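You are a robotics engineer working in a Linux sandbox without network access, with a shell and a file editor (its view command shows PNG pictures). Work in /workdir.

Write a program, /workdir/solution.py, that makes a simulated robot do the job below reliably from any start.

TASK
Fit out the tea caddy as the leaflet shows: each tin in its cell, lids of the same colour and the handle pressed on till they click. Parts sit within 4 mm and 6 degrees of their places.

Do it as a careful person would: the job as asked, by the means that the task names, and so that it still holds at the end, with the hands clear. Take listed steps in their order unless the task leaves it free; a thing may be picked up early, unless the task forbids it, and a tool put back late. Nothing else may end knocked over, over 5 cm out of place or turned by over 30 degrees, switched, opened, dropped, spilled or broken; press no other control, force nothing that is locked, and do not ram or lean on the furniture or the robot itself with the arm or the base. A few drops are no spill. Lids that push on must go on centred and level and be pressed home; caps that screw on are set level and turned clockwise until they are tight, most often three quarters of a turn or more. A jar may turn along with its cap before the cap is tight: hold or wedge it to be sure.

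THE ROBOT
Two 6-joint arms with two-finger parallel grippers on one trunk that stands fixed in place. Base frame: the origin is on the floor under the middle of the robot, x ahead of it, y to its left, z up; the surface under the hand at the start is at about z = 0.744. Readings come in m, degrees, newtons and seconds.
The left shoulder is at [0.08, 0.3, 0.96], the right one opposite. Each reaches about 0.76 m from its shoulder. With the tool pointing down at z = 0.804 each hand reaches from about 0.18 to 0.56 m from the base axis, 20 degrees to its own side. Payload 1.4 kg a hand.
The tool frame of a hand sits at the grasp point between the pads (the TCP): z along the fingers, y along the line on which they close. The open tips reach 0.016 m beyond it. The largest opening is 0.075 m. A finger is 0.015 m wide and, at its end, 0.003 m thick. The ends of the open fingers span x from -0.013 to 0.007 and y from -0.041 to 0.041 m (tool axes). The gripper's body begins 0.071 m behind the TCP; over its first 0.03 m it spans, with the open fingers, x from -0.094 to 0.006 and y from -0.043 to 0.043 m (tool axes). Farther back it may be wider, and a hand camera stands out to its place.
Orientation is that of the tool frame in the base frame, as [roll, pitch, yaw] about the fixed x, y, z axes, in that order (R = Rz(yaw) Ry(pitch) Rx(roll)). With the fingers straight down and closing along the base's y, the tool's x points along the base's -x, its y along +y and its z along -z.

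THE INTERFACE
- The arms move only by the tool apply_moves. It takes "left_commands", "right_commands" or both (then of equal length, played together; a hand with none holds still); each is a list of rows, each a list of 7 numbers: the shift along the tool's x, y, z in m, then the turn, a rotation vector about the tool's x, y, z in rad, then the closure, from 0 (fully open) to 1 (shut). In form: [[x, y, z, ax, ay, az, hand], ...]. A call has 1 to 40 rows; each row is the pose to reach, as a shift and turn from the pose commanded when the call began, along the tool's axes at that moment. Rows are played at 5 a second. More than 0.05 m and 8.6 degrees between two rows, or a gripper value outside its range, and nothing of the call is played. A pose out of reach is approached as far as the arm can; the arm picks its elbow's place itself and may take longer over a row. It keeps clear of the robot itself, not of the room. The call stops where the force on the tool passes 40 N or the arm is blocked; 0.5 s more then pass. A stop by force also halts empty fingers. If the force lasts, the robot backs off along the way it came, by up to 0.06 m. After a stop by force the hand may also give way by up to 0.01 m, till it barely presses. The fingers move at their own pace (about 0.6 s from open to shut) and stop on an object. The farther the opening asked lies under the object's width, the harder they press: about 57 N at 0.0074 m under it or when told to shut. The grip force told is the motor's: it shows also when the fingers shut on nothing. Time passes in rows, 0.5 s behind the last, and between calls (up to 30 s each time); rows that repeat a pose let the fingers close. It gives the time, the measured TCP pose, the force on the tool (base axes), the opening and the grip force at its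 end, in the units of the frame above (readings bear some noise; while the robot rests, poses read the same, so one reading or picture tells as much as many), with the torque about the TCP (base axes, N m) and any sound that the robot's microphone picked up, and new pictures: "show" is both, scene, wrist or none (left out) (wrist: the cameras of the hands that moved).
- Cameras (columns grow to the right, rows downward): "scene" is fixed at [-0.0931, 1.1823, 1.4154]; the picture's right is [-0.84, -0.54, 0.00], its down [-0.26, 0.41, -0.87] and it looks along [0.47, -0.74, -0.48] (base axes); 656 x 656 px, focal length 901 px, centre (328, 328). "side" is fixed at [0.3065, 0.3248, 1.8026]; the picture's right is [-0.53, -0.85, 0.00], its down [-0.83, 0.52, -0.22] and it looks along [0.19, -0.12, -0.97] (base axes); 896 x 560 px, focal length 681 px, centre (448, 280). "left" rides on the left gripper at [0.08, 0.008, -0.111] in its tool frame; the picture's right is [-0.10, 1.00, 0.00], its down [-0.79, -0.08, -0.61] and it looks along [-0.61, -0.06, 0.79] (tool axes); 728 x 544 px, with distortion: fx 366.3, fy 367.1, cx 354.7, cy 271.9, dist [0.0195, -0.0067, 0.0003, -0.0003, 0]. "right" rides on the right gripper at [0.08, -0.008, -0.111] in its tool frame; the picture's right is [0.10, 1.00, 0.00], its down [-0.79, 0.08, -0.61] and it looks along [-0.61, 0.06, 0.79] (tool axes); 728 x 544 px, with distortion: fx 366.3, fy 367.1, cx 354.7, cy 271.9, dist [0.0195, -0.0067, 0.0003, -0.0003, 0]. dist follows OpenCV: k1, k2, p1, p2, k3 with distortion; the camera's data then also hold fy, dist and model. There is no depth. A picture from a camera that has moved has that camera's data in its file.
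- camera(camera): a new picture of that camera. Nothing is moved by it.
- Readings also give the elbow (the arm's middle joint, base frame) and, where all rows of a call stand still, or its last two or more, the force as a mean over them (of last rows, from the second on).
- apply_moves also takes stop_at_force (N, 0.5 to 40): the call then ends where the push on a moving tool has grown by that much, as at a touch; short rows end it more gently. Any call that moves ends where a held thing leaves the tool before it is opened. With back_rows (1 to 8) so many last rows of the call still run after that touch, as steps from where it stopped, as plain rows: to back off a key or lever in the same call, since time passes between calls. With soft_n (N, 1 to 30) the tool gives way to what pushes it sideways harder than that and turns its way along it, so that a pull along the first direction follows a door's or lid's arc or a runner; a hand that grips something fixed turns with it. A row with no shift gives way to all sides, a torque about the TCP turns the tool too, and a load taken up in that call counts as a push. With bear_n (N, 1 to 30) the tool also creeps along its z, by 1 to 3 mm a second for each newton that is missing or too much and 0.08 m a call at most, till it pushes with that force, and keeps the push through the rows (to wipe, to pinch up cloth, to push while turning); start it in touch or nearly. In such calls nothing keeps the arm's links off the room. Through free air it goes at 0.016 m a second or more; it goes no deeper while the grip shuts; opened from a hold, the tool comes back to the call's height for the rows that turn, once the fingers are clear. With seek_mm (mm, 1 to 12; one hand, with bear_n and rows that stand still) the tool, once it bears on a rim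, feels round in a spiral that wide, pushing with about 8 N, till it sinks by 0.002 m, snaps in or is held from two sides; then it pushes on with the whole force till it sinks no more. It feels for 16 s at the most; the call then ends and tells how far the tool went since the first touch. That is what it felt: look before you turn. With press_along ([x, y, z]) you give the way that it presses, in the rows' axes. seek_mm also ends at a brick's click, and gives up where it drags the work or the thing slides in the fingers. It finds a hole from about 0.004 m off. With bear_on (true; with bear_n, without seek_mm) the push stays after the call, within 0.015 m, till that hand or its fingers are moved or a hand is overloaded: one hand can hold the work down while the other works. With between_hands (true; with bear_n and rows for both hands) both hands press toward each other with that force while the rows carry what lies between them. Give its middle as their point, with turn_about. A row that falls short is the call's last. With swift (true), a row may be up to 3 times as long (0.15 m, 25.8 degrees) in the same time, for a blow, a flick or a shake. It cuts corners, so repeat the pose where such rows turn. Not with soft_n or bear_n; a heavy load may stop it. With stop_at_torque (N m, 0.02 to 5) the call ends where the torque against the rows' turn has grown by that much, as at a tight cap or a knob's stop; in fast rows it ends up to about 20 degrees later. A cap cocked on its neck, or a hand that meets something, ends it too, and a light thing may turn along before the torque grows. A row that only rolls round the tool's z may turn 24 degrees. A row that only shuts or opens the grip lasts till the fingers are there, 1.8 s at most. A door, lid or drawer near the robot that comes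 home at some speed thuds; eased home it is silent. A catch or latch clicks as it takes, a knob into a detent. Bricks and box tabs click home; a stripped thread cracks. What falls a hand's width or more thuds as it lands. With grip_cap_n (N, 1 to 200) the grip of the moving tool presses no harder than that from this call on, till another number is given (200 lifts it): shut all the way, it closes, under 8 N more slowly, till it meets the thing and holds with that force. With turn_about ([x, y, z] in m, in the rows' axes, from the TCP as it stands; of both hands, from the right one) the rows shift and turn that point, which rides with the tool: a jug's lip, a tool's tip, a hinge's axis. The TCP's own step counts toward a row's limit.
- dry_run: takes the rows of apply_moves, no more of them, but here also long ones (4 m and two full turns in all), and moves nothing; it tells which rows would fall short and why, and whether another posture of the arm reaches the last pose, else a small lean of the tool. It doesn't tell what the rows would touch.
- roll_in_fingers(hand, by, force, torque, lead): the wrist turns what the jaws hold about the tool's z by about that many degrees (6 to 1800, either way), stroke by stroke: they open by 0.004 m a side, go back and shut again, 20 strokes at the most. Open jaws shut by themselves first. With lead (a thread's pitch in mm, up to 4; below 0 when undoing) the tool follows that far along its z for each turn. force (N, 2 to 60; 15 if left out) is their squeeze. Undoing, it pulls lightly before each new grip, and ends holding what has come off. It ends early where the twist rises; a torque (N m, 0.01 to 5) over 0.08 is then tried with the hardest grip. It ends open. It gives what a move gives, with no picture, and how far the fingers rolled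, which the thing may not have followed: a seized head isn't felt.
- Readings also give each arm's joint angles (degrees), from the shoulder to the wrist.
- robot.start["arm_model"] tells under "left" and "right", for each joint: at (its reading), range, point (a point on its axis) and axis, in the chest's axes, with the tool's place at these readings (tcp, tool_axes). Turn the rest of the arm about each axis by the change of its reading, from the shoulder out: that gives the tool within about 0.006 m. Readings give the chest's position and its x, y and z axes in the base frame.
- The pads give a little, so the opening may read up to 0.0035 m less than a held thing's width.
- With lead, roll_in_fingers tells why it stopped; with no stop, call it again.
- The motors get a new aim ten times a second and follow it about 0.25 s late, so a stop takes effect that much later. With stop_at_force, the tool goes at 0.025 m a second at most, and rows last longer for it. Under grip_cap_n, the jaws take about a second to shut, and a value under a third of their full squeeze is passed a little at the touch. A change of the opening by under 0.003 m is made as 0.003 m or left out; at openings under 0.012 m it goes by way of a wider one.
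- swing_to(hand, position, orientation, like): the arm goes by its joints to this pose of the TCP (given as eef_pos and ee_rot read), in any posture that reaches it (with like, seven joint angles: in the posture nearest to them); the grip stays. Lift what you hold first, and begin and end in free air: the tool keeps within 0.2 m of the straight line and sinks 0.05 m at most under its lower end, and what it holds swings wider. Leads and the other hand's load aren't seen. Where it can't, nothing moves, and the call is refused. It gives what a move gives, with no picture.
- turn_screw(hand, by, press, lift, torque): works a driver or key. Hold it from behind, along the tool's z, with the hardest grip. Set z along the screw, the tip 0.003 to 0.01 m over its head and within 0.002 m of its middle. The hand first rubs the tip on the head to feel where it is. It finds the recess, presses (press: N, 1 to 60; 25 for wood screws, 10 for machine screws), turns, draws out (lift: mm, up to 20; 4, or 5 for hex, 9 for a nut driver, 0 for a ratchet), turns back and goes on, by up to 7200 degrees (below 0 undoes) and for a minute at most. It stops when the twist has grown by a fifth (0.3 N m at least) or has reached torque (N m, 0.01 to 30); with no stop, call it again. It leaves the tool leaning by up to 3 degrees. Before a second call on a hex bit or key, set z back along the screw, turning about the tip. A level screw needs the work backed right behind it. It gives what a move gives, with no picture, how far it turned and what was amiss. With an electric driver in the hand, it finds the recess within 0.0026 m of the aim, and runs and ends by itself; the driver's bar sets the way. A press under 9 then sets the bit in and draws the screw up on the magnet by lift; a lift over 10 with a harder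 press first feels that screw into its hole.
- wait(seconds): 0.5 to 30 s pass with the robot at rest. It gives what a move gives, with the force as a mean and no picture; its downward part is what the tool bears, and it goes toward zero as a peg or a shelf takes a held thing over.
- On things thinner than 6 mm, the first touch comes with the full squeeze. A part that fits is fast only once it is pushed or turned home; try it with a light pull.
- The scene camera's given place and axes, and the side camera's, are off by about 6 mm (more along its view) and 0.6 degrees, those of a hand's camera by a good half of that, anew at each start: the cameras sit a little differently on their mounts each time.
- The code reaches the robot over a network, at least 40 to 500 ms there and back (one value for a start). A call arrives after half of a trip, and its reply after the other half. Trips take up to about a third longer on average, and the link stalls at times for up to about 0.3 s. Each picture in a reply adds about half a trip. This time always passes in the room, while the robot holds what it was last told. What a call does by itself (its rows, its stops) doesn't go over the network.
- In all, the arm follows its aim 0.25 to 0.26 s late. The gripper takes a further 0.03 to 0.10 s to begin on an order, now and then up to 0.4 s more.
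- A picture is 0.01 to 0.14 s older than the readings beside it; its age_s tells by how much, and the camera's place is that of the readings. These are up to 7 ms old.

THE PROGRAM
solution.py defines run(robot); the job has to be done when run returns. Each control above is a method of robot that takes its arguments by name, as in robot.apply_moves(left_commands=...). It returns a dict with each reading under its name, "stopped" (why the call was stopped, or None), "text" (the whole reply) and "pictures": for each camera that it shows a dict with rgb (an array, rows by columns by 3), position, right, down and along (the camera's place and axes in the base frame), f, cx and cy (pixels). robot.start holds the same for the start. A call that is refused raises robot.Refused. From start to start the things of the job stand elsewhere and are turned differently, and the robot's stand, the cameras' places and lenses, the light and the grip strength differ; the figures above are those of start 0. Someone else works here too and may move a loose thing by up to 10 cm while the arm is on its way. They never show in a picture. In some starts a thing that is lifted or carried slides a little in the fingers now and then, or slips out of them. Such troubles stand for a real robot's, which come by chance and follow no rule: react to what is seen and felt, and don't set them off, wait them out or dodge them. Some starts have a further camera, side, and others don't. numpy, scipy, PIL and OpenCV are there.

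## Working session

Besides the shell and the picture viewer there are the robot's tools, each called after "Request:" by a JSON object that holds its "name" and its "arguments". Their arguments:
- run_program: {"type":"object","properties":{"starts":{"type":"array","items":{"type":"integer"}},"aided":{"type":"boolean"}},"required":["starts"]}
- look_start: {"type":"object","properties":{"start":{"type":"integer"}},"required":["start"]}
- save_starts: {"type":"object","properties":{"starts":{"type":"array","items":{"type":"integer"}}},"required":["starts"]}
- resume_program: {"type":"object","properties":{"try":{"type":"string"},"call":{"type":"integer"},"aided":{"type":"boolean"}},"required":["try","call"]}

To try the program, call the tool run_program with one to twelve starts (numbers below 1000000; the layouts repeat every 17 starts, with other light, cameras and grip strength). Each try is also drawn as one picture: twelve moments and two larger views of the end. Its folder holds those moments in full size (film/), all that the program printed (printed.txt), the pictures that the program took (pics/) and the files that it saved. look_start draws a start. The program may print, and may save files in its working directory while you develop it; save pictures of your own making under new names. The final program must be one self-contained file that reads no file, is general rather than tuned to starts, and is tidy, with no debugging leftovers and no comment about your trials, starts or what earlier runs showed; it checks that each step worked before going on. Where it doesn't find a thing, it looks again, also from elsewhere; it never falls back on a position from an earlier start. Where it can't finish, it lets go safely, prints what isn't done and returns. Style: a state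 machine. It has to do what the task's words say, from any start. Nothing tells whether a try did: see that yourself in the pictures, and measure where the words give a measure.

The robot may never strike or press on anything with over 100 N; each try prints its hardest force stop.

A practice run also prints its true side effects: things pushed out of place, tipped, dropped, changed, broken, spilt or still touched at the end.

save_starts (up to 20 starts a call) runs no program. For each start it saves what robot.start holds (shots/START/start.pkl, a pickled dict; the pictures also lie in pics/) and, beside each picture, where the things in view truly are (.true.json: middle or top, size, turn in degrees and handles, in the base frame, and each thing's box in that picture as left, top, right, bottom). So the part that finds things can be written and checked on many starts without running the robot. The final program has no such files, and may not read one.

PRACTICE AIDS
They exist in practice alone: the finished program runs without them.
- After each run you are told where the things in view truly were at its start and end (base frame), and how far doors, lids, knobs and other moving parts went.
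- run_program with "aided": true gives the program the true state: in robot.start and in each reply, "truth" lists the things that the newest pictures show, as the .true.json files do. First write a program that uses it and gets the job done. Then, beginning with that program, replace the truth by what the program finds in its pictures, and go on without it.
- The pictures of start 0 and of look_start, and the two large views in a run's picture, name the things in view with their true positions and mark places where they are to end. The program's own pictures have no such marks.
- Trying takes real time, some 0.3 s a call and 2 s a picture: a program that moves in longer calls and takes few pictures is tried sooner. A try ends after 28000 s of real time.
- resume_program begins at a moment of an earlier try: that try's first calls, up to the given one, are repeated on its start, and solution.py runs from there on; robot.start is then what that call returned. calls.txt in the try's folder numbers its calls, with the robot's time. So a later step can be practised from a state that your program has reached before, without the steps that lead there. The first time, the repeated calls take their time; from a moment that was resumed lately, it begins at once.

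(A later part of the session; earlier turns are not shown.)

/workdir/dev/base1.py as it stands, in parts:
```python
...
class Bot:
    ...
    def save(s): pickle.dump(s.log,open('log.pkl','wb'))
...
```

Request:
{"name": "run_program", "arguments": {"starts": [147,148,149,150,151,152,153,154,155,156,157,158], "aided": true}}

```text
start 147: the program ran to its end; ended at 1650 s after 685 calls; force stops 0; side effects: none; picture: runs/038_start147/film.png
truly, at the start (base frame, m): tea caddy middle [0.54, 0.212, 0.761], turned -101.0 degrees; long divider middle [0.559, -0.073, 0.763], turned -93.0 degrees; short divider middle [0.479, -0.069, 0.763], turned -93.0 degrees; short divider middle [0.519, -0.071, 0.763], turned -93.0 degrees; green tea tin middle [0.605, 0.385, 0.774], turned -143.0 degrees; red tea tin middle [0.494, 0.48, 0.774], turned 117.0 degrees; yellow tea tin middle [0.424, 0.272, 0.774], turned 103.0 degrees; blue tea tin middle [0.381, 0.163, 0.774], turned -118.0 degrees; orange tea tin middle [0.734, 0.48, 0.774], turned 65.0 degrees; purple tea tin middle [0.588, 0.498, 0.774], turned -59.0 degrees; green tin lid middle [0.41, 0.034, 0.746], turned 137.0 degrees; red tin lid middle [0.404, 0.383, 0.746], turned -28.0 degrees; yellow tin lid middle [0.669, 0.248, 0.746], turned -106.0 degrees; blue tin lid middle [0.365, -0.06, 0.746], turned -132.0 degrees; orange tin lid middle [0.33, -0.244, 0.746], turned -172.0 degrees; purple tin lid middle [0.306, 0.07, 0.746], turned -170.0 degrees
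truly, at the end (base frame, m): tea caddy middle [0.493, 0.174, 0.761], turned -113.0 degrees; long divider middle [0.493, 0.174, 0.764], turned 67.0 degrees; short divider middle [0.505, 0.201, 0.764], turned -23.0 degrees; short divider middle [0.482, 0.146, 0.764], turned -23.0 degrees; green tea tin middle [0.541, 0.217, 0.78], turned -156.0 degrees; red tea tin middle [0.519, 0.166, 0.78], turned 75.0 degrees; yellow tea tin middle [0.496, 0.109, 0.78], turned -179.0 degrees; blue tea tin middle [0.49, 0.239, 0.78], turned -116.0 degrees; orange tea tin middle [0.463, 0.184, 0.78], turned 72.0 degrees; purple tea tin middle [0.441, 0.13, 0.78], turned -52.0 degrees; green tin lid middle [0.541, 0.217, 0.814], turned 84.0 degrees; red tin lid middle [0.519, 0.166, 0.814], turned 38.0 degrees; yellow tin lid middle [0.496, 0.109, 0.814], turned -130.0 degrees; blue tin lid middle [0.49, 0.239, 0.814], turned 169.0 degrees; orange tin lid middle [0.463, 0.184, 0.814], turned -105.0 degrees; purple tin lid middle [0.441, 0.13, 0.814], turned 167.0 degrees
Not done: handle | moves 38 setbacks 21

start 148: the program ran to its end; ended at 1327 s after 577 calls; force stops 0; side effects: none; picture: runs/038_start148/film.png
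truly, at the start (base frame, m): tea caddy middle [0.536, 0.145, 0.754], turned -81.0 degrees; long divider middle [0.663, -0.119, 0.756], turned -65.0 degrees; short divider middle [0.59, -0.153, 0.756], turned -65.0 degrees; short divider middle [0.627, -0.136, 0.756], turned -65.0 degrees; green tea tin middle [0.435, 0.392, 0.767], turned -107.0 degrees; red tea tin middle [0.522, 0.357, 0.767], turned 16.0 degrees; yellow tea tin middle [0.451, 0.311, 0.767], turned 161.0 degrees; blue tea tin middle [0.692, 0.19, 0.767], turned -87.0 degrees; orange tea tin middle [0.352, 0.333, 0.767], turned 62.0 degrees; purple tea tin middle [0.626, 0.325, 0.767], turned 166.0 degrees; green tin lid middle [0.418, 0.054, 0.739], turned 116.0 degrees; red tin lid middle [0.327, 0.232, 0.739], turned -133.0 degrees; yellow tin lid middle [0.386, 0.146, 0.739], turned -61.0 degrees; blue tin lid middle [0.442, -0.215, 0.739], turned -12.0 degrees; orange tin lid middle [0.484, -0.068, 0.739], turned -163.0 degrees; purple tin lid middle [0.386, -0.09, 0.739], turned 180.0 degrees
truly, at the end (base frame, m): tea caddy middle [0.524, 0.149, 0.754], turned -81.0 degrees; long divider middle [0.523, 0.149, 0.757], turned -81.0 degrees; short divider middle [0.528, 0.12, 0.757], turned 9.0 degrees; short divider middle [0.519, 0.178, 0.757], turned 9.0 degrees; green tea tin middle [0.541, 0.212, 0.773], turned -107.0 degrees; red tea tin middle [0.55, 0.155, 0.773], turned 5.0 degrees; yellow tea tin middle [0.56, 0.097, 0.773], turned 131.0 degrees; blue tea tin middle [0.484, 0.204, 0.773], turned -88.0 degrees; orange tea tin middle [0.493, 0.144, 0.773], turned 40.0 degrees; purple tea tin middle [0.502, 0.086, 0.773], turned 145.0 degrees; green tin lid middle [0.541,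 0.212, 0.807], turned 75.0 degrees; red tin lid middle [0.55, 0.155, 0.807], turned 126.0 degrees; yellow tin lid middle [0.56, 0.097, 0.807], turned -62.0 degrees; blue tin lid middle [0.484, 0.204, 0.807], turned 17.0 degrees; orange tin lid middle [0.493, 0.144, 0.807], turned 65.0 degrees; purple tin lid middle [0.502, 0.086, 0.807], turned -161.0 degrees
The caddy is fitted out. | moves 22 setbacks 0

start 149: the program ran to its end; ended at 1316 s after 564 calls; force stops 0; side effects: none; picture: runs/038_start149/film.png
truly, at the start (base frame, m): tea caddy middle [0.518, 0.064, 0.762], turned -81.0 degrees; long divider middle [0.665, -0.228, 0.764], turned -80.0 degrees; short divider middle [0.586, -0.241, 0.764], turned -80.0 degrees; short divider middle [0.625, -0.235, 0.764], turned -80.0 degrees; green tea tin middle [0.342, 0.371, 0.775], turned 126.0 degrees; red tea tin middle [0.623, 0.452, 0.775], turned 149.0 degrees; yellow tea tin middle [0.555, 0.253, 0.775], turned -113.0 degrees; blue tea tin middle [0.423, 0.265, 0.775], turned -40.0 degrees; orange tea tin middle [0.541, 0.417, 0.775], turned 160.0 degrees; purple tea tin middle [0.673, 0.189, 0.775], turned 11.0 degrees; green tin lid middle [0.369, -0.033, 0.747], turned -88.0 degrees; red tin lid middle [0.379, 0.078, 0.747], turned 144.0 degrees; yellow tin lid middle [0.497, -0.255, 0.747], turned -70.0 degrees; blue tin lid middle [0.396, -0.111, 0.747], turned -172.0 degrees; orange tin lid middle [0.798, -0.206, 0.747], turned 178.0 degrees; purple tin lid middle [0.336, 0.227, 0.747], turned -127.0 degrees
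truly, at the end (base frame, m): tea caddy middle [0.482, 0.0, 0.762], turned -81.0 degrees; long divider middle [0.481, 0.0, 0.765], turned 99.0 degrees; short divider middle [0.485, -0.029, 0.765], turned 9.0 degrees; short divider middle [0.477, 0.029, 0.765], turned 9.0 degrees; green tea tin middle [0.501, 0.065, 0.781], turned -165.0 degrees; red tea tin middle [0.508, 0.006, 0.781], turned 77.0 degrees; yellow tea tin middle [0.517, -0.053, 0.781], turned -155.0 degrees; blue tea tin middle [0.441, 0.055, 0.781], turned -141.0 degrees; orange tea tin middle [0.451, -0.003, 0.781], turned 29.0 degrees; purple tea tin middle [0.459, -0.061, 0.781], turned 0.0 degrees; green tin lid middle [0.501, 0.065, 0.815], turned 130.0 degrees; red tin lid middle [0.508, 0.006, 0.815], turned 124.0 degrees; yellow tin lid middle [0.517, -0.053, 0.815], turned -1.0 degrees; blue tin lid middle [0.441, 0.055, 0.815], turned -162.0 degrees; orange tin lid middle [0.451, -0.003, 0.815], turned 124.0 degrees; purple tin lid middle [0.459, -0.061, 0.815], turned 142.0 degrees
The caddy is fitted out. | moves 23 setbacks 0

start 150: the program ran to its end; ended at 1645 s after 608 calls; force stops 0; side effects: none; picture: runs/038_start150/film.png
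truly, at the start (base frame, m): tea caddy middle [0.725, 0.168, 0.759], turned -111.0 degrees; long divider middle [0.564, -0.251, 0.761], turned -123.0 degrees; short divider middle [0.497, -0.208, 0.761], turned -123.0 degrees; short divider middle [0.531, -0.23, 0.761], turned -123.0 degrees; green tea tin middle [0.443, 0.258, 0.773], turned 3.0 degrees; red tea tin middle [0.588, 0.374, 0.773], turned 49.0 degrees; yellow tea tin middle [0.473, 0.334, 0.773], turned -110.0 degrees; blue tea tin middle [0.598, 0.205, 0.773], turned 143.0 degrees; orange tea tin middle [0.736, 0.361, 0.773], turned 58.0 degrees; purple tea tin middle [0.527, 0.083, 0.773], turned 169.0 degrees; green tin lid middle [0.378, -0.247, 0.744], turned -159.0 degrees; red tin lid middle [0.434, 0.09, 0.744], turned 77.0 degrees; yellow tin lid middle [0.382, -0.03, 0.744], turned 7.0 degrees; blue tin lid middle [0.544, -0.047, 0.744], turned -38.0 degrees; orange tin lid middle [0.718, -0.256, 0.744], turned -121.0 degrees; purple tin lid middle [0.399, -0.157, 0.744], turned -134.0 degrees
truly, at the end (base frame, m): tea caddy middle [0.51, 0.022, 0.759], turned -98.0 degrees; long divider middle [0.509, 0.022, 0.762], turned -98.0 degrees; short divider middle [0.514, 0.052, 0.762], turned 172.0 degrees; short divider middle [0.505, -0.007, 0.762], turned 172.0 degrees; green tea tin middle [0.545, 0.079, 0.779], turned 178.0 degrees; red tea tin middle [0.539, 0.021, 0.779], turned -20.0 degrees; yellow tea tin middle [0.528, -0.039, 0.779], turned -180.0 degrees; blue tea tin middle [0.487, 0.086, 0.779], turned 136.0 degrees; orange tea tin middle [0.478, 0.024, 0.779], turned 91.0 degrees; purple tea tin middle [0.471, -0.03, 0.779], turned 130.0 degrees; green tin lid middle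 [0.545, 0.079, 0.812], turned -129.0 degrees; red tin lid middle [0.539, 0.021, 0.812], turned 24.0 degrees; yellow tin lid middle [0.528, -0.039, 0.812], turned 9.0 degrees; blue tin lid middle [0.487, 0.086, 0.812], turned -16.0 degrees; orange tin lid middle [0.478, 0.024, 0.812], turned -110.0 degrees; purple tin lid middle [0.471, -0.03, 0.812], turned -122.0 degrees
Not done: handle | moves 23 setbacks 1

start 151: the program ran to its end; ended at 1077 s after 474 calls; force stops 0; side effects: none; picture: runs/038_start151/film.png
truly, at the start (base frame, m): tea caddy middle [0.497, 0.373, 0.761], turned -166.0 degrees; long divider middle [0.56, 0.047, 0.763], turned -82.0 degrees; short divider middle [0.481, 0.035, 0.763], turned -82.0 degrees; short divider middle [0.521, 0.041, 0.763], turned -82.0 degrees; green tea tin middle [0.549, 0.588, 0.775], turned 95.0 degrees; red tea tin middle [0.4, 0.49, 0.775], turned -101.0 degrees; yellow tea tin middle [0.387, 0.573, 0.775], turned 119.0 degrees; blue tea tin middle [0.332, 0.36, 0.775], turned 70.0 degrees; orange tea tin middle [0.224, 0.401, 0.775], turned 72.0 degrees; purple tea tin middle [0.283, 0.537, 0.775], turned 71.0 degrees; green tin lid middle [0.429, 0.22, 0.746], turned -84.0 degrees; red tin lid middle [0.207, 0.497, 0.746], turned -156.0 degrees; yellow tin lid middle [0.408, -0.087, 0.746], turned 102.0 degrees; blue tin lid middle [0.655, 0.142, 0.746], turned 21.0 degrees; orange tin lid middle [0.326, -0.012, 0.746], turned 89.0 degrees; purple tin lid middle [0.351, 0.112, 0.746], turned 144.0 degrees
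truly, at the end (base frame, m): tea caddy middle [0.493, 0.373, 0.761], turned -166.0 degrees; long divider middle [0.493, 0.373, 0.764], turned 14.0 degrees; short divider middle [0.521, 0.38, 0.764], turned -76.0 degrees; short divider middle [0.464, 0.366, 0.764], turned 104.0 degrees; green tea tin middle [0.554, 0.358, 0.781], turned 70.0 degrees; red tea tin middle [0.497, 0.343, 0.781], turned 172.0 degrees; yellow tea tin middle [0.44, 0.331, 0.781], turned -168.0 degrees; blue tea tin middle [0.541, 0.415, 0.781], turned -127.0 degrees; orange tea tin middle [0.485, 0.402, 0.781], turned 52.0 degrees; purple tea tin middle [0.426, 0.387, 0.781], turned 15.0 degrees; green tin lid middle [0.554, 0.358, 0.814], turned -140.0 degrees; red tin lid middle [0.497, 0.343, 0.814], turned 118.0 degrees; yellow tin lid middle [0.44, 0.331, 0.814], turned 25.0 degrees; blue tin lid middle [0.541, 0.415, 0.814], turned 95.0 degrees; orange tin lid middle [0.485, 0.402, 0.814], turned -88.0 degrees; purple tin lid middle [0.426, 0.387, 0.814], turned -133.0 degrees
The caddy is fitted out. | moves 19 setbacks 0

start 152: the program ran to its end; ended at 695 s after 265 calls; force stops 0; side effects: none; picture: runs/038_start152/film.png
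truly, at the start (base frame, m): tea caddy middle [0.529, 0.007, 0.758], turned 89.0 degrees; long divider middle [0.507, -0.235, 0.76], turned -100.0 degrees; short divider middle [0.429, -0.221, 0.76], turned -100.0 degrees; short divider middle [0.468, -0.228, 0.76], turned -100.0 degrees; green tea tin middle [0.632, 0.293, 0.771], turned -26.0 degrees; red tea tin middle [0.442, 0.346, 0.771], turned 94.0 degrees; yellow tea tin middle [0.459, 0.265, 0.771], turned -13.0 degrees; blue tea tin middle [0.758, 0.318, 0.771], turned -97.0 degrees; orange tea tin middle [0.659, 0.008, 0.771], turned -160.0 degrees; purple tea tin middle [0.718, 0.12, 0.771], turned -73.0 degrees; green tin lid middle [0.367, -0.124, 0.743], turned 75.0 degrees; red tin lid middle [0.466, 0.177, 0.743], turned 157.0 degrees; yellow tin lid middle [0.665, -0.11, 0.743], turned 134.0 degrees; blue tin lid middle [0.317, -0.224, 0.743], turned 169.0 degrees; orange tin lid middle [0.389, -0.385, 0.743], turned -58.0 degrees; purple tin lid middle [0.409, 0.094, 0.743], turned 13.0 degrees
truly, at the end (base frame, m): tea caddy middle [0.529, 0.007, 0.758], turned 89.0 degrees; long divider middle [0.493, -0.305, 0.76], turned -113.0 degrees; short divider middle [0.419, -0.274, 0.76], turned -113.0 degrees; short divider middle [0.527, 0.006, 0.761], turned -91.0 degrees; green tea tin middle [0.632, 0.293, 0.771], turned -26.0 degrees; red tea tin middle [0.442, 0.346, 0.771], turned 94.0 degrees; yellow tea tin middle [0.459, 0.265, 0.771], turned -13.0 degrees; blue tea tin middle [0.758, 0.318, 0.771], turned -97.0 degrees; orange tea tin middle [0.659, 0.008, 0.771], turned -160.0 degrees; purple tea tin middle [0.718, 0.12, 0.771], turned -73.0 degrees; green tin lid middle [0.367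, -0.124, 0.743], turned 75.0 degrees; red tin lid middle [0.466, 0.177, 0.743], turned 157.0 degrees; yellow tin lid middle [0.665, -0.11, 0.743], turned 134.0 degrees; blue tin lid middle [0.317, -0.224, 0.743], turned 169.0 degrees; orange tin lid middle [0.38, -0.404, 0.743], turned -55.0 degrees; purple tin lid middle [0.409, 0.094, 0.743], turned 13.0 degrees
Not done: first short divider, second short divider, green t | moves 24 setbacks 21

start 153: the program ran to its end; ended at 1619 s after 597 calls; force stops 0; side effects: none; picture: runs/038_start153/film.png
truly, at the start (base frame, m): tea caddy middle [0.527, 0.186, 0.754], turned -84.0 degrees; long divider middle [0.655, -0.04, 0.756], turned -87.0 degrees; short divider middle [0.575, -0.044, 0.756], turned -87.0 degrees; short divider middle [0.615, -0.042, 0.756], turned -87.0 degrees; green tea tin middle [0.339, 0.387, 0.767], turned -168.0 degrees; red tea tin middle [0.451, 0.381, 0.767], turned 99.0 degrees; yellow tea tin middle [0.641, 0.268, 0.767], turned -166.0 degrees; blue tea tin middle [0.653, 0.123, 0.767], turned 71.0 degrees; orange tea tin middle [0.385, 0.247, 0.767], turned 168.0 degrees; purple tea tin middle [0.548, 0.367, 0.767], turned 20.0 degrees; green tin lid middle [0.42, -0.048, 0.739], turned 166.0 degrees; red tin lid middle [0.346, 0.524, 0.739], turned -77.0 degrees; yellow tin lid middle [0.392, 0.08, 0.739], turned 52.0 degrees; blue tin lid middle [0.473, -0.18, 0.739], turned 81.0 degrees; orange tin lid middle [0.362, -0.2, 0.739], turned 71.0 degrees; purple tin lid middle [0.378, 0.165, 0.739], turned 25.0 degrees
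truly, at the end (base frame, m): tea caddy middle [0.519, 0.188, 0.754], turned -85.0 degrees; long divider middle [0.519, 0.189, 0.757], turned -85.0 degrees; short divider middle [0.521, 0.159, 0.757], turned 5.0 degrees; short divider middle [0.516, 0.218, 0.757], turned 5.0 degrees; green tea tin middle [0.541, 0.25, 0.773], turned -89.0 degrees; red tea tin middle [0.546, 0.193, 0.773], turned -106.0 degrees; yellow tea tin middle [0.551, 0.134, 0.773], turned 169.0 degrees; blue tea tin middle [0.483, 0.243, 0.773], turned 146.0 degrees; orange tea tin middle [0.487, 0.187, 0.773], turned -146.0 degrees; purple tea tin middle [0.493, 0.126, 0.773], turned -105.0 degrees; green tin lid middle [0.541, 0.25, 0.807], turned 20.0 degrees; red tin lid middle [0.546, 0.193, 0.807], turned 18.0 degrees; yellow tin lid middle [0.551, 0.134, 0.807], turned 27.0 degrees; blue tin lid middle [0.483, 0.243, 0.807], turned -64.0 degrees; orange tin lid middle [0.487, 0.187, 0.807], turned 86.0 degrees; purple tin lid middle [0.493, 0.126, 0.807], turned -19.0 degrees
The caddy is fitted out. | moves 22 setbacks 1

start 154: the program ran to its end; ended at 1078 s after 451 calls; force stops 0; side effects: none; picture: runs/038_start154/film.png
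truly, at the start (base frame, m): tea caddy middle [0.672, 0.032, 0.755], turned -126.0 degrees; long divider middle [0.544, -0.222, 0.757], turned -108.0 degrees; short divider middle [0.468, -0.197, 0.757], turned -108.0 degrees; short divider middle [0.506, -0.21, 0.757], turned -108.0 degrees; green tea tin middle [1.024, 0.155, 0.768], turned 106.0 degrees; red tea tin middle [0.699, 0.398, 0.768], turned 86.0 degrees; yellow tea tin middle [0.809, 0.157, 0.768], turned 14.0 degrees; blue tea tin middle [0.514, 0.113, 0.768], turned -119.0 degrees; orange tea tin middle [0.899, 0.264, 0.768], turned -164.0 degrees; purple tea tin middle [0.751, -0.064, 0.768], turned -7.0 degrees; green tin lid middle [0.51, 0.018, 0.74], turned 126.0 degrees; red tin lid middle [0.602, 0.157, 0.74], turned -21.0 degrees; yellow tin lid middle [0.411, -0.009, 0.74], turned -28.0 degrees; blue tin lid middle [0.334, -0.195, 0.74], turned -175.0 degrees; orange tin lid middle [0.35, -0.097, 0.74], turned -74.0 degrees; purple tin lid middle [0.695, 0.264, 0.74], turned 112.0 degrees
truly, at the end (base frame, m): tea caddy middle [0.488, 0.031, 0.755], turned -103.0 degrees; long divider middle [0.488, 0.031, 0.758], turned -103.0 degrees; short divider middle [0.494, 0.06, 0.758], turned 167.0 degrees; short divider middle [0.481, 0.003, 0.758], turned 167.0 degrees; green tea tin middle [1.024, 0.155, 0.768], turned 106.0 degrees; red tea tin middle [0.515, 0.026, 0.774], turned 44.0 degrees; yellow tea tin middle [0.851, 0.119, 0.768], turned 137.0 degrees; blue tea tin middle [0.471, 0.096, 0.774], turned 68.0 degrees; orange tea tin middle [0.899, 0.264, 0.768], turned -164.0 degrees; purple tea tin middle [0.445, -0.017, 0.774], turned 40.0 degrees; green tin lid middle [0.532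, 0.232, 0.74], turned -16.0 degrees; red tin lid middle [0.515, 0.026, 0.808], turned 6.0 degrees; yellow tin lid middle [0.333, -0.057, 0.74], turned 61.0 degrees; blue tin lid middle [0.471, 0.096, 0.808], turned -138.0 degrees; orange tin lid middle [0.409, -0.13, 0.74], turned -74.0 degrees; purple tin lid middle [0.445, -0.017, 0.808], turned 68.0 degrees
Not done: green tin, green lid, yellow tin, yellow lid, oran | moves 22 setbacks 1

start 155: the program ran to its end; ended at 1456 s after 566 calls; force stops 0; side effects: none; picture: runs/038_start155/film.png
truly, at the start (base frame, m): tea caddy middle [0.539, 0.169, 0.759], turned 22.0 degrees; long divider middle [0.694, -0.048, 0.761], turned -68.0 degrees; short divider middle [0.62, -0.078, 0.761], turned -68.0 degrees; short divider middle [0.657, -0.063, 0.761], turned -68.0 degrees; green tea tin middle [0.444, 0.524, 0.773], turned -81.0 degrees; red tea tin middle [0.579, 0.464, 0.773], turned 118.0 degrees; yellow tea tin middle [0.384, 0.372, 0.773], turned 83.0 degrees; blue tea tin middle [0.349, 0.47, 0.773], turned 109.0 degrees; orange tea tin middle [0.427, 0.288, 0.773], turned 161.0 degrees; purple tea tin middle [0.522, 0.586, 0.773], turned -33.0 degrees; green tin lid middle [0.387, 0.074, 0.744], turned 1.0 degrees; red tin lid middle [0.294, 0.386, 0.744], turned 15.0 degrees; yellow tin lid middle [0.515, 0.021, 0.744], turned -79.0 degrees; blue tin lid middle [0.447, -0.226, 0.744], turned -179.0 degrees; orange tin lid middle [0.524, -0.109, 0.744], turned -4.0 degrees; purple tin lid middle [0.547, 0.343, 0.744], turned 20.0 degrees
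truly, at the end (base frame, m): tea caddy middle [0.534, 0.171, 0.759], turned 22.0 degrees; long divider middle [0.533, 0.171, 0.762], turned 22.0 degrees; short divider middle [0.56, 0.182, 0.762], turned -68.0 degrees; short divider middle [0.506, 0.159, 0.762], turned -68.0 degrees; green tea tin middle [0.467, 0.176, 0.779], turned 63.0 degrees; red tea tin middle [0.519, 0.199, 0.779], turned 101.0 degrees; yellow tea tin middle [0.575, 0.22, 0.779], turned 26.0 degrees; blue tea tin middle [0.488, 0.122, 0.779], turned -98.0 degrees; orange tea tin middle [0.543, 0.144, 0.779], turned -37.0 degrees; purple tea tin middle [0.596, 0.167, 0.779], turned -91.0 degrees; green tin lid middle [0.467, 0.176, 0.813], turned 93.0 degrees; red tin lid middle [0.519, 0.199, 0.813], turned 57.0 degrees; yellow tin lid middle [0.575, 0.22, 0.813], turned -96.0 degrees; blue tin lid middle [0.488, 0.122, 0.813], turned 155.0 degrees; orange tin lid middle [0.543, 0.144, 0.813], turned -72.0 degrees; purple tin lid middle [0.596, 0.167, 0.813], turned 3.0 degrees
The caddy is fitted out. | moves 22 setbacks 0

start 156: the program ran to its end; ended at 1575 s after 658 calls; force stops 0; side effects: none; picture: runs/038_start156/film.png
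truly, at the start (base frame, m): tea caddy middle [0.598, 0.064, 0.765], turned 6.0 degrees; long divider middle [0.567, -0.155, 0.767], turned -67.0 degrees; short divider middle [0.493, -0.186, 0.767], turned -67.0 degrees; short divider middle [0.53, -0.171, 0.767], turned -67.0 degrees; green tea tin middle [0.48, 0.32, 0.779], turned -39.0 degrees; red tea tin middle [0.647, 0.189, 0.779], turned -82.0 degrees; yellow tea tin middle [0.391, 0.313, 0.779], turned 159.0 degrees; blue tea tin middle [0.499, 0.197, 0.779], turned 4.0 degrees; orange tea tin middle [0.658, 0.423, 0.779], turned 90.0 degrees; purple tea tin middle [0.562, 0.354, 0.779], turned 120.0 degrees; green tin lid middle [0.377, -0.117, 0.75], turned 79.0 degrees; red tin lid middle [0.443, 0.417, 0.75], turned -6.0 degrees; yellow tin lid middle [0.39, -0.217, 0.75], turned -23.0 degrees; blue tin lid middle [0.51, -0.362, 0.75], turned -70.0 degrees; orange tin lid middle [0.406, -0.313, 0.75], turned 77.0 degrees; purple tin lid middle [0.408, 0.088, 0.75], turned -73.0 degrees
truly, at the end (base frame, m): tea caddy middle [0.407, 0.002, 0.765], turned 19.0 degrees; long divider middle [0.406, 0.002, 0.768], turned 19.0 degrees; short divider middle [0.434, 0.011, 0.768], turned 109.0 degrees; short divider middle [0.378, -0.008, 0.768], turned 109.0 degrees; green tea tin middle [0.339, 0.012, 0.785], turned -100.0 degrees; red tea tin middle [0.394, 0.031, 0.785], turned -52.0 degrees; yellow tea tin middle [0.451, 0.049, 0.785], turned 43.0 degrees; blue tea tin middle [0.358, -0.046, 0.785], turned 174.0 degrees; orange tea tin middle [0.416, -0.025, 0.785], turned 40.0 degrees; purple tea tin middle [0.471, -0.005, 0.785], turned 68.0 degrees; green tin lid middle [0.339, 0.012,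 0.818], turned -94.0 degrees; red tin lid middle [0.394, 0.031, 0.818], turned -137.0 degrees; yellow tin lid middle [0.451, 0.049, 0.818], turned 25.0 degrees; blue tin lid middle [0.358, -0.046, 0.818], turned -2.0 degrees; orange tin lid middle [0.416, -0.025, 0.818], turned 77.0 degrees; purple tin lid middle [0.471, -0.005, 0.818], turned 15.0 degrees
The caddy is fitted out. | moves 22 setbacks 2

start 157: the program ran to its end; ended at 1314 s after 534 calls; force stops 0; side effects: none; picture: runs/038_start157/film.png
truly, at the start (base frame, m): tea caddy middle [0.498, 0.125, 0.759], turned -80.0 degrees; long divider middle [0.689, -0.091, 0.761], turned -84.0 degrees; short divider middle [0.609, -0.099, 0.761], turned -84.0 degrees; short divider middle [0.649, -0.095, 0.761], turned -84.0 degrees; green tea tin middle [0.45, 0.468, 0.773], turned 117.0 degrees; red tea tin middle [0.429, 0.272, 0.773], turned -7.0 degrees; yellow tea tin middle [0.358, 0.481, 0.773], turned 75.0 degrees; blue tea tin middle [0.559, 0.297, 0.773], turned 87.0 degrees; orange tea tin middle [0.338, 0.374, 0.773], turned -106.0 degrees; purple tea tin middle [0.546, 0.421, 0.773], turned -141.0 degrees; green tin lid middle [0.623, 0.223, 0.744], turned -57.0 degrees; red tin lid middle [0.237, 0.469, 0.744], turned -171.0 degrees; yellow tin lid middle [0.425, -0.077, 0.744], turned -23.0 degrees; blue tin lid middle [0.337, -0.114, 0.744], turned -34.0 degrees; orange tin lid middle [0.486, -0.213, 0.744], turned -107.0 degrees; purple tin lid middle [0.244, 0.383, 0.744], turned 91.0 degrees
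truly, at the end (base frame, m): tea caddy middle [0.495, 0.126, 0.759], turned -80.0 degrees; long divider middle [0.495, 0.126, 0.762], turned -80.0 degrees; short divider middle [0.49, 0.155, 0.762], turned 10.0 degrees; short divider middle [0.5, 0.097, 0.762], turned 10.0 degrees; green tea tin middle [0.512, 0.19, 0.779], turned 91.0 degrees; red tea tin middle [0.522, 0.133, 0.779], turned 3.0 degrees; yellow tea tin middle [0.532, 0.074, 0.779], turned 14.0 degrees; blue tea tin middle [0.454, 0.179, 0.779], turned 146.0 degrees; orange tea tin middle [0.464, 0.122, 0.779], turned -5.0 degrees; purple tea tin middle [0.475, 0.063, 0.779], turned -32.0 degrees; green tin lid middle [0.512, 0.19, 0.812], turned -87.0 degrees; red tin lid middle [0.522, 0.133, 0.812], turned -61.0 degrees; yellow tin lid middle [0.532, 0.074, 0.812], turned -23.0 degrees; blue tin lid middle [0.454, 0.179, 0.812], turned 176.0 degrees; orange tin lid middle [0.464, 0.122, 0.812], turned 21.0 degrees; purple tin lid middle [0.475, 0.063, 0.812], turned -79.0 degrees
The caddy is fitted out. | moves 22 setbacks 0

start 158: the program ran to its end; ended at 1652 s after 706 calls; force stops 0; side effects: none; picture: runs/038_start158/film.png
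truly, at the start (base frame, m): tea caddy middle [0.608, -0.029, 0.772], turned -78.0 degrees; long divider middle [0.751, -0.257, 0.774], turned -88.0 degrees; short divider middle [0.671, -0.26, 0.774], turned -88.0 degrees; short divider middle [0.711, -0.258, 0.774], turned -88.0 degrees; green tea tin middle [0.425, 0.292, 0.785], turned -79.0 degrees; red tea tin middle [0.77, 0.048, 0.785], turned -108.0 degrees; yellow tea tin middle [0.652, 0.154, 0.785], turned 66.0 degrees; blue tea tin middle [0.779, 0.262, 0.785], turned -120.0 degrees; orange tea tin middle [0.496, 0.13, 0.785], turned 52.0 degrees; purple tea tin middle [0.662, 0.318, 0.785], turned -115.0 degrees; green tin lid middle [0.567, -0.203, 0.757], turned -137.0 degrees; red tin lid middle [0.363, 0.066, 0.757], turned -95.0 degrees; yellow tin lid middle [0.583, -0.344, 0.757], turned 114.0 degrees; blue tin lid middle [0.461, -0.185, 0.757], turned -158.0 degrees; orange tin lid middle [0.602, -0.451, 0.757], turned -19.0 degrees; purple tin lid middle [0.459, 0.003, 0.757], turned -156.0 degrees
truly, at the end (base frame, m): tea caddy middle [0.463, -0.033, 0.772], turned -92.0 degrees; long divider middle [0.462, -0.033, 0.775], turned -92.0 degrees; short divider middle [0.464, -0.003, 0.775], turned 178.0 degrees; short divider middle [0.462, -0.062, 0.775], turned 178.0 degrees; green tea tin middle [0.492, 0.026, 0.791], turned 59.0 degrees; red tea tin middle [0.491, -0.032, 0.791], turned -179.0 degrees; yellow tea tin middle [0.488, -0.092, 0.791], turned 42.0 degrees; blue tea tin middle [0.435, 0.026, 0.791], turned -122.0 degrees; orange tea tin middle [0.431, -0.031, 0.791], turned -15.0 degrees; purple tea tin middle [0.429, -0.088, 0.791], turned -156.0 degrees; green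 tin lid middle [0.492, 0.026, 0.825], turned 123.0 degrees; red tin lid middle [0.491, -0.032, 0.825], turned -37.0 degrees; yellow tin lid middle [0.488, -0.092, 0.825], turned 141.0 degrees; blue tin lid middle [0.435, 0.026, 0.825], turned 50.0 degrees; orange tin lid middle [0.431, -0.031, 0.825], turned 49.0 degrees; purple tin lid middle [0.429, -0.088, 0.825], turned 91.0 degrees
The caddy is fitted out. | moves 30 setbacks 0
```

```bash
cd /workdir && for r in 147 150; do echo "## $r"; awk '/== MOVE handle/ && !f{f=1} f' runs/038_start$r/log.txt | grep -E "MOVE|PRINT" | cut -c1-150 | head -9; done; echo "## 150 tail"; grep -E "MOVE|PRINT" runs/038_start150/log.txt | tail -5 | cut -c1-150; echo "## 152"; grep -E "MOVE|PRINT" runs/038_start152/log.txt | head -9 | cut -c1-150; grep -h PRINT runs/038_start15[346]/log.txt | cut -c1-120
```

```text
## 147
[458 1103] == MOVE handle right -> caddy cost 2.6 tilt 50 from [578. -72.] to [493. 174.]
[469 1131] PRINT CARRY: stopped in row 7 (right hand): the held thing left the tool; the commanded pose is now the measured one
[509 1265] PRINT RETRIEVE: the arm fell short
[510 1266] == MOVE handle right -> caddy cost 4.6 tilt 50 from [578. -71.] to [493. 174.]
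[517 1284] PRINT GRIP: the fingers missed the handle
[519 1289] == MOVE handle right -> caddy cost 5.4 tilt 50 from [578. -71.] to [493. 174.]
[527 1306] PRINT GRIP: the fingers missed the handle
[529 1311] == MOVE handle right -> caddy cost 5.4 tilt 50 from [578. -72.] to [493. 174.]
[535 1323] PRINT GRIP: the fingers missed the handle
## 150
[550 1444] == MOVE handle right -> caddy cost 1.6 tilt 40 from [ 577. -268.] to [510.  21.]
[559 1465] PRINT CARRY: stopped in row 7 (right hand): the held thing left the tool; the commanded pose is now the measured one
[608 1644] PRINT Not done: handle
## 150 tail
[513 1345] == MOVE rack right -> table cost 2.8 tilt 10 from [ 556. -251.] to [ 539. -240.]
[527 1377] == MOVE orange lid right -> orange tin cost 4.6 tilt 49 from [ 719. -257.] to [481.  25.]
[550 1444] == MOVE handle right -> caddy cost 1.6 tilt 40 from [ 577. -268.] to [510.  21.]
[559 1465] PRINT CARRY: stopped in row 7 (right hand): the held thing left the tool; the commanded pose is now the measured one
[608 1644] PRINT Not done: handle
## 152
[8 25] == MOVE long divider right -> caddy cost 4.8 tilt 40 from [ 468. -227.] to [529.   9.]
[45 148] == MOVE first short divider right -> caddy cost 2.3 tilt 30 from [ 507. -234.] to [529.  38.]
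[55 189] == MOVE first short divider right -> caddy cost 2.3 tilt 30 from [ 456. -289.] to [529.  38.]
[63 207] PRINT GRIP: the fingers missed the first short divider
[65 212] == MOVE first short divider right -> caddy cost 3.2 tilt 40 from [ 456. -289.] to [528.  38.]
[72 227] PRINT GRIP: the fingers missed the first short divider
[74 232] == MOVE first short divider right -> caddy cost 3.4 tilt 50 from [ 455. -289.] to [528.  38.]
[84 261] PRINT GRIP: the fingers missed the first short divider
[86 266] == MOVE first short divider right -> caddy cost 4.3 tilt 30 from [ 455. -290.] to [528.  38.]
[271 751] PRINT CARRY: stopped in row 6 (left hand): the held thing left the tool; the commanded pose is now the measure
[597 1618] PRINT The caddy is fitted out.
[267 658] PRINT GRIP: the fingers missed the yellow tin
[451 1078] PRINT Not done: green tin, green lid, yellow tin, yellow lid, orange tin, orange lid
[208 509] PRINT LIFT: stopped in row 10 (left hand): the held thing left the tool; the commanded pose is now the measure
[238 594] PRINT CARRY: the arm fell short
[658 1575] PRINT The caddy is fitted out.
```

```bash
cd /workdir && cat src/e_lookout.py | sed -n '1,165p'
```

```text
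# ---------------------------------------------------------------- finding things

MOUNT_DOUBT, FIXED_CAMERA_DOUBT = spread(2.5, 2.5, 3, 0.35, 0.35, 0.35), spread(6, 6, 10, 0.6, 0.6, 0.6)
TABLE_HEIGHT, TABLE_DOUBT = 742.0, spread(z=8)
SLOT_PLAY, SEATED = spread(0.7, 0.4, 0.1, 1.2, 0.05, 0.3), spread(0, 0, 0.3, 0.3, 0.3, 0.3)
NUDGE, SLIP = spread(4, 4, yaw=2.5), spread(4, 0.2, 4, 0.5, 6, 0.5)
END_ON = adjoint(shift(z=TIN_HEIGHT)) @ spread(pitch=20) @ adjoint(shift(z=TIN_HEIGHT)).T
ON_TABLE = ("caddy", "rack", *LIDS, *TINS)


def painted(picture, shape, poses, up=(0, 0, 1)):
    """For poses before the camera: which paint spots face it, have their colour, and have that colour around them."""
    tests = []
    for colour, spots in shape.paint.items():
        facing = shape.distance(spots + 4 * unit(inv(poses)[..., None, :3, 3] - spots)) > 1.9
        around = spots + 25 * unit((spots - shape.spots.mean(0)) * (1 - np.abs(up)))
        tests.append([facing, *(picture.has_colour(colour, picture.project(carry(poses, points)))
                                for points in (spots, around))])
    return np.concatenate(tests, -1)


class Lookout:
    """Keeps the world in step with the pictures, and finds the things that are new or have moved."""

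    def __init__(self, world):
        self.world = world
        self.sightings = dict.fromkeys(SHAPES, 0)
        self.label_votes = 0.0
        world.put("table", None, shift(z=TABLE_HEIGHT), TABLE_DOUBT)

    def study(self, picture, wanted=()):
        """Takes in a picture and returns the things seen in it, but for those in the hands."""
        world = self.world
        self.calibrate(picture)
        seen, doubted = self.confirm(picture, [name for name in SHAPES if name in world.bodies
                                               and world.bodies[name].parent not in HANDS])
        if len(doubted) > max(2, len(seen)) and picture.hand:
            world.loosen(picture.hand + " offset", np.diag((0.4 * OFFSET_DOUBT) ** 2))
        more, doubted = self.confirm(picture, doubted)
        seen += more
        for name in SHAPES:
            if picture.hand and doubted.get(name, 1) < 0.45:
                self.sightings[name] = 0
            loose = name in ON_TABLE and (name not in world.bodies or world.bodies[name].parent == "table")
            if loose and name not in seen and (name in doubted or name in wanted or not self.sightings[name]):
                seen += [name] * self.search(picture, name, name in wanted)
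        if "caddy" in seen:
            self.read_label(picture)
        return seen

    def calibrate(self, picture):
        world, hand = self.world, picture.hand
        if picture.camera not in world.bodies:
            if hand:
                mount = inv(forward(hand, world.stance[hand][0])) @ picture.told_pose
                world.put(picture.camera, hand, mount, MOUNT_DOUBT)
            else:
                world.put(picture.camera, None, picture.told_pose, FIXED_CAMERA_DOUBT)
        if hand:
            match = world.match(picture, hand + " gripper")
            if match.score > 0.65 and match.surprise < 30:
                world.absorb(picture, hand + " gripper", match)

    def paint(self, picture, name, match, trust):
        """The share of the paint in sight that has its colour; with little in sight, the trust counts."""
        facing, coloured, _ = painted(picture, SHAPES[name], match.pose)
        spots = carry(self.world.pose(picture.camera) @ match.pose, SHAPES[name].spots)
        facing &= self.world.in_sight(picture, spots, name) & (SHAPES[name].distance(SHAPES[name].spots) < 1)
        return ((facing & coloured).sum() + 4 * trust) / (facing.sum() + 4)

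    def confirm(self, picture, names):
        """The things seen where expected, and the scores of those that fit badly although in plain view.

        A plate that is seen edge-on tells little of its pose, and a tin that is seen end-on nothing of its lean.
        """
        world, seen, doubted = self.world, [], {}
        for name in names:
            body, match, moved = world.bodies[name], world.match(picture, name), False
            held, edge_on = body.parent in HANDS, name in RACKED and body.parent == picture.hand
            end_on = held and name in TINS and norm(world.relation(name, picture.camera)[0][:2, 3]) < 40
            mishap = SLIP * (not edge_on) if held else level(body.pose, NUDGE) * (body.parent == "table")
            in_view = match.share > 0.4 or match.extent > 60
            if mishap.any() and in_view and (match.score < 0.55 or match.surprise > 25):
                wider = world.match(picture, name, mishap)
                gain = wider.score - match.score - 0.005 * (wider.surprise - match.surprise)
                if gain > 0.1 and wider.score > (0.55 if held else 0.65):
                    match, moved = wider, True
            plausible = match.score and match.surprise < 30 and (held or self.paint(picture, name, match, 1) > 0.35)
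            enough = 0.45 if (held or lean(body.pose) > 1) and match.share > 0.6 else 0.58
            if plausible and match.score > enough and (match.share > 0.25 or match.extent > 35):
                if moved:
                    world.loosen(name, mishap)
                    for hand in {picture.hand, body.parent} & set(HANDS):
                        world.loosen(hand + " play", np.diag((3 * PLAY_DOUBT) ** 2))
                world.absorb(picture, name, match, 4 * SLIP * edge_on + END_ON * end_on)
                self.sightings[name] += 1
                seen.append(name)
            elif match.share > 0.6:
                doubted[name] = match.score * plausible
        return seen, doubted

    def candidates(self, picture, name, rest):
        """Free places on the table at which the picture has the colours of the thing, if it rests so."""
        shape, camera = SHAPES[name], self.world.relation("table", picture.camera)[0]
        colour, spots = next(iter(shape.paint.items()))
        pixels = grid(*(range(0, size, 3) for size in picture.size))
        pixels = pixels[picture.has_colour(colour, pixels)]
        if len(pixels) < 8:
            return []
        rays = rotate(camera, picture.rays(RANDOM.permutation(pixels)[:400]))
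        rays = rays[rays[:, 2] < -0.1]
        places = camera[:3, 3] + rays * (carry(rest, spots)[:, 2].mean() - camera[2, 3]) / rays[:, 2:]
        others = [other for other in self.world.riders("table") if other != name and self.sightings[other] > 1]
        on_table = carry(self.world.pose("table"), places * (1, 1, 0) + (0, 0, 3))
        places = places[self.world.clearance(on_table, others, 9) > 5]
        turning = 0 if shape.rings and not lean(rest) else 1 / shape.radius
        places[:, 2] = RANDOM.uniform(-np.pi, np.pi, len(places)) * shape.radius
        for width in shape.radius * np.array([0.3, 0.15, 0.08, 0.04, 0]):
            if not len(places):
                return []
            poses = shift(*places[:, :2].T) @ turn("z", places[:, 2] * turning) @ rest
            facing, coloured, around = painted(picture, shape, inv(camera) @ poses, rest[2, :3])
            scores, kept = (facing & coloured).sum(1) / (facing.sum(1) + 2) - 0.7 * around.mean(1), []
            while len(kept) < 4 and scores.max() > (0.15 if width else 0.4):
                kept.append(scores.argmax())
                scores[norm((places - places[kept[-1]]) * (1, 1, turning > 0), axis=1) < shape.radius] = 0
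            places = np.repeat(places[kept], 50, 0)
            places += width * RANDOM.normal(size=places.shape) * (np.arange(len(places)) % 50 > 0)[:, None]
        return list(poses[kept])

    def try_pose(self, picture, name, pose):
        """How well a thing and what it bears fit the picture near a pose, that pose made good, and the match."""
        trial = self.world.copy()
        self.place(trial, name, pose, spread(5, 5, yaw=10 if lean(pose) > 0.1 else 4 * (not SHAPES[name].rings)))
        match = trial.match(picture, name)
        if not match.score or match.share < 0.55 and match.extent < 90 or self.paint(picture, name, match, 0) < 0.55:
            return 0, pose, match
        trial.absorb(picture, name, match)
        riders = [trial.match(picture, part) for part in trial.riders(name) if match.score > 0.6]
        score = np.mean([match.score, *(rider.score + 0.08 for rider in riders if rider.share > 0.4)])
        return min(score, match.score), trial.bodies[name].pose, match

    def search(self, picture, name, fallen):
        poses = self.candidates(picture, name, np.eye(4))
        if name == "caddy" and name in self.world.bodies:
            poses = [pose @ turn("z", np.pi * (pose[:3, 0] @ self.world.pose(name)[:3, 0] < 0)) for pose in poses]
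        if fallen and name in TINS:
            poses += [pose @ inv(TOPPLED) @ turn("z", yaw * DEG) @ TOPPLED
                      for pose in self.candidates(picture, name, TOPPLED) for yaw in range(0, 360, 90)]
        for keep in (2, 1):
            fits = sorted((self.try_pose(picture, name, pose) for pose in poses), key=lambda fit: -fit[0])
            poses = [pose for score, pose, _ in fits[:keep] if score > 0.4]
        if not poses or fits[0][0] < (0.52 if lean(poses[0]) > 0.1 else 0.66):
            return False
        has_heading = lean(poses[0]) > 0.1 or not SHAPES[name].rings
        self.place(self.world, name, poses[0], spread(60, 60, yaw=30 * has_heading))
        self.world.absorb(picture, name, fits[0][2])
        self.sightings[name] = 1
        return True

    @staticmethod
    def place(world, name, pose, covariance):
        world.put(name, "table", pose, level(pose, covariance), SHAPES[name])
```

```bash
cd /workdir && sed -n '165,182p' src/e_lookout.py; sed -n '/^def rack_shape/,/^$/p;/^def divider_shape/,/^$/p;/^RACKED/,/^TOPPLED/p' src/b_shapes.py; grep -n "RACK_TOP,\|RIM," src/b_shapes.py | head -3; dev/lg.sh 038_start152 0 20 120 | head -24; ls runs/038_start147/film runs/038_start150/film | tr '\n' ' '; python - <<'EOF'
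from PIL import Image, ImageDraw
import glob
sh=Image.new('RGB',(1312,656))
for i,s in enumerate((147,150)):
    f=sorted(glob.glob(f'/workdir/runs/038_start{s}/film/*.png'))[-1]
    sh.paste(Image.open(f).resize((656,656)),(656*i,0))
sh.save('/workdir/v/a.png')
EOF
```

```text
        world.put(name, "table", pose, level(pose, covariance), SHAPES[name])
        for part, slot in RACKED.items():
            if name == "rack" and part not in world.bodies:
                world.put(part, name, shift(0, slot, RACK_FLOOR), SLOT_PLAY, SHAPES[part])

    def read_label(self, picture):
        """Votes on whether the leaf label is on the wall that is taken for the caddy's front."""
        for side in SIDES:
            spots = LABEL * (1, side, 1)
            if self.world.in_sight(picture, carry(self.world.pose("caddy"), spots)).all():
                pixels = picture.project(carry(self.world.relation(picture.camera, "caddy")[0], spots))
                if np.linalg.svd(pixels - pixels.mean(0))[1][1] > 10:
                    self.label_votes += side * (0.6 - picture.has_colour("wood", pixels).mean())


class Ground:
    """A map that tells bare table from its edge and from things that aren't part of the job."""
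    STEP, CORNER, SIZE = 10, np.array([0, -900]), (110, 180)
def rack_shape():
    plate = box(108.1, (-95.9, 56.2), (0, RACK_TOP))
    paint = {"wood": grid(range(-54, 55, 18), (-80, -40, 0), [RACK_FLOOR + DIVIDER_HEIGHT]),
             "dark": np.vstack([grid((-100, -80, 80, 100), range(-88, -20, 20), [RACK_TOP]),
                                grid(range(-60, 61, 30), [-90], [RACK_TOP])])}
    return Shape([plate], wires(plate) + wires(box(102, (31.3, 49.2), (RACK_TOP, RACK_TOP))), paint=paint)

def divider_shape(length, notches, web):
    """A board with notches at the given places; the web is the span of height that they leave."""
    stops = [-length, *(x + side * 3.1 for x, side in product(notches, SIDES)), length]
    spans = [web if k % 2 else (0, DIVIDER_HEIGHT) for k in range(len(stops) - 1)]
    lower, upper = ([(x, span[k]) for *ends, span in zip(stops, stops[1:], spans) for x in ends] for k in (0, 1))
    outline = [corner for corner in lower + upper[::-1] if (lower + upper).count(corner) == 1]
    lines = [((x0, y, z0), (x1, y, z1))
             for (x0, z0), (x1, z1) in zip(outline, outline[1:] + outline[:1]) for y in (-2.5, 2.5)]
    return Shape([box(ends, 2.5, span) for *ends, span in zip(stops, stops[1:], spans)],
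                 lines + [((x, -2.5, z), (x, 2.5, z)) for x, z in outline],
                 paint={"wood": grid(np.linspace(4 - length, length - 4, 6), (-2.5, 2.5), (4, 19, 34))})

RACKED = dict(zip((*DIVIDERS, "handle"), (0, -40, -80, 40)))
SHAPES = {"caddy": caddy_shape(), "rack": rack_shape(),
          **{colour + " lid": lid_shape(colour) for colour in CELLS},
          **{colour + " tin": tin_shape(colour) for colour in CELLS},
          DIVIDERS[0]: divider_shape(89.0, (-PITCH / 2, PITCH / 2), (0, 18.2)),
          **{name: divider_shape(59.4, (0,), (19.9, DIVIDER_HEIGHT)) for name in DIVIDERS[1:]},
          "handle": handle_shape()}
TOPPLED = shift(z=25.2) @ turn("y", 90 * DEG) @ shift(z=-20)
89:RIM, FLOOR, PITCH = 44.0, 6.0, 59.2
90:RACK_TOP, RACK_FLOOR = 17.8, 5.0
101:        lines += wires(box((side * 96.0, side * 101.4), 8.8, (RIM, RIM)))
0 SURVEY
0 look sslr ca ra grL reL yeL blL orL puL grT reT yeT blT orT puT 14 
2 look lr ca ra grL reL yeL blL orL puL grT reT yeT blT orT puT 14 
4 look lr ca ra grL reL yeL blL orL puL grT reT yeT blT orT puT 14 
6 look lr ca ra grL reL puL grT reT yeT orT puT fiSD 11 
8 look lr ca ra grL reL yeL blL orL puL grT reT yeT blT orT puT fiSD 15 
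8 == MOVE long divider right -> caddy cost 4.8 tilt 40 from [468 -227] to [529 9]
8 REACH
12 look r ca 5 
14 look lrs ca ra loD 13 
17 look lrs ca ra 14 
18 GRIP
19 settle 1 2 [2.1 .6 1.3 .2 -.2 .2]
20 go [.5 .5 1.5 .2 -.2 .2] 
runs/038_start147/film: 00_0s.png 01_88s.png 02_159s.png 03_309s.png 04_602s.png 05_916s.png 06_1130s.png 07_1179s.png 08_1236s.png 09_1401s.png 10_1554s.png 11_1650s.png  runs/038_start150/film: 00_0s.png 01_86s.png 02_194s.png 03_404s.png 04_774s.png 05_1062s.png 06_1458s.png 07_1518s.png 08_1578s.png 09_1610s.png 10_1633s.png 11_1645s.png 
```

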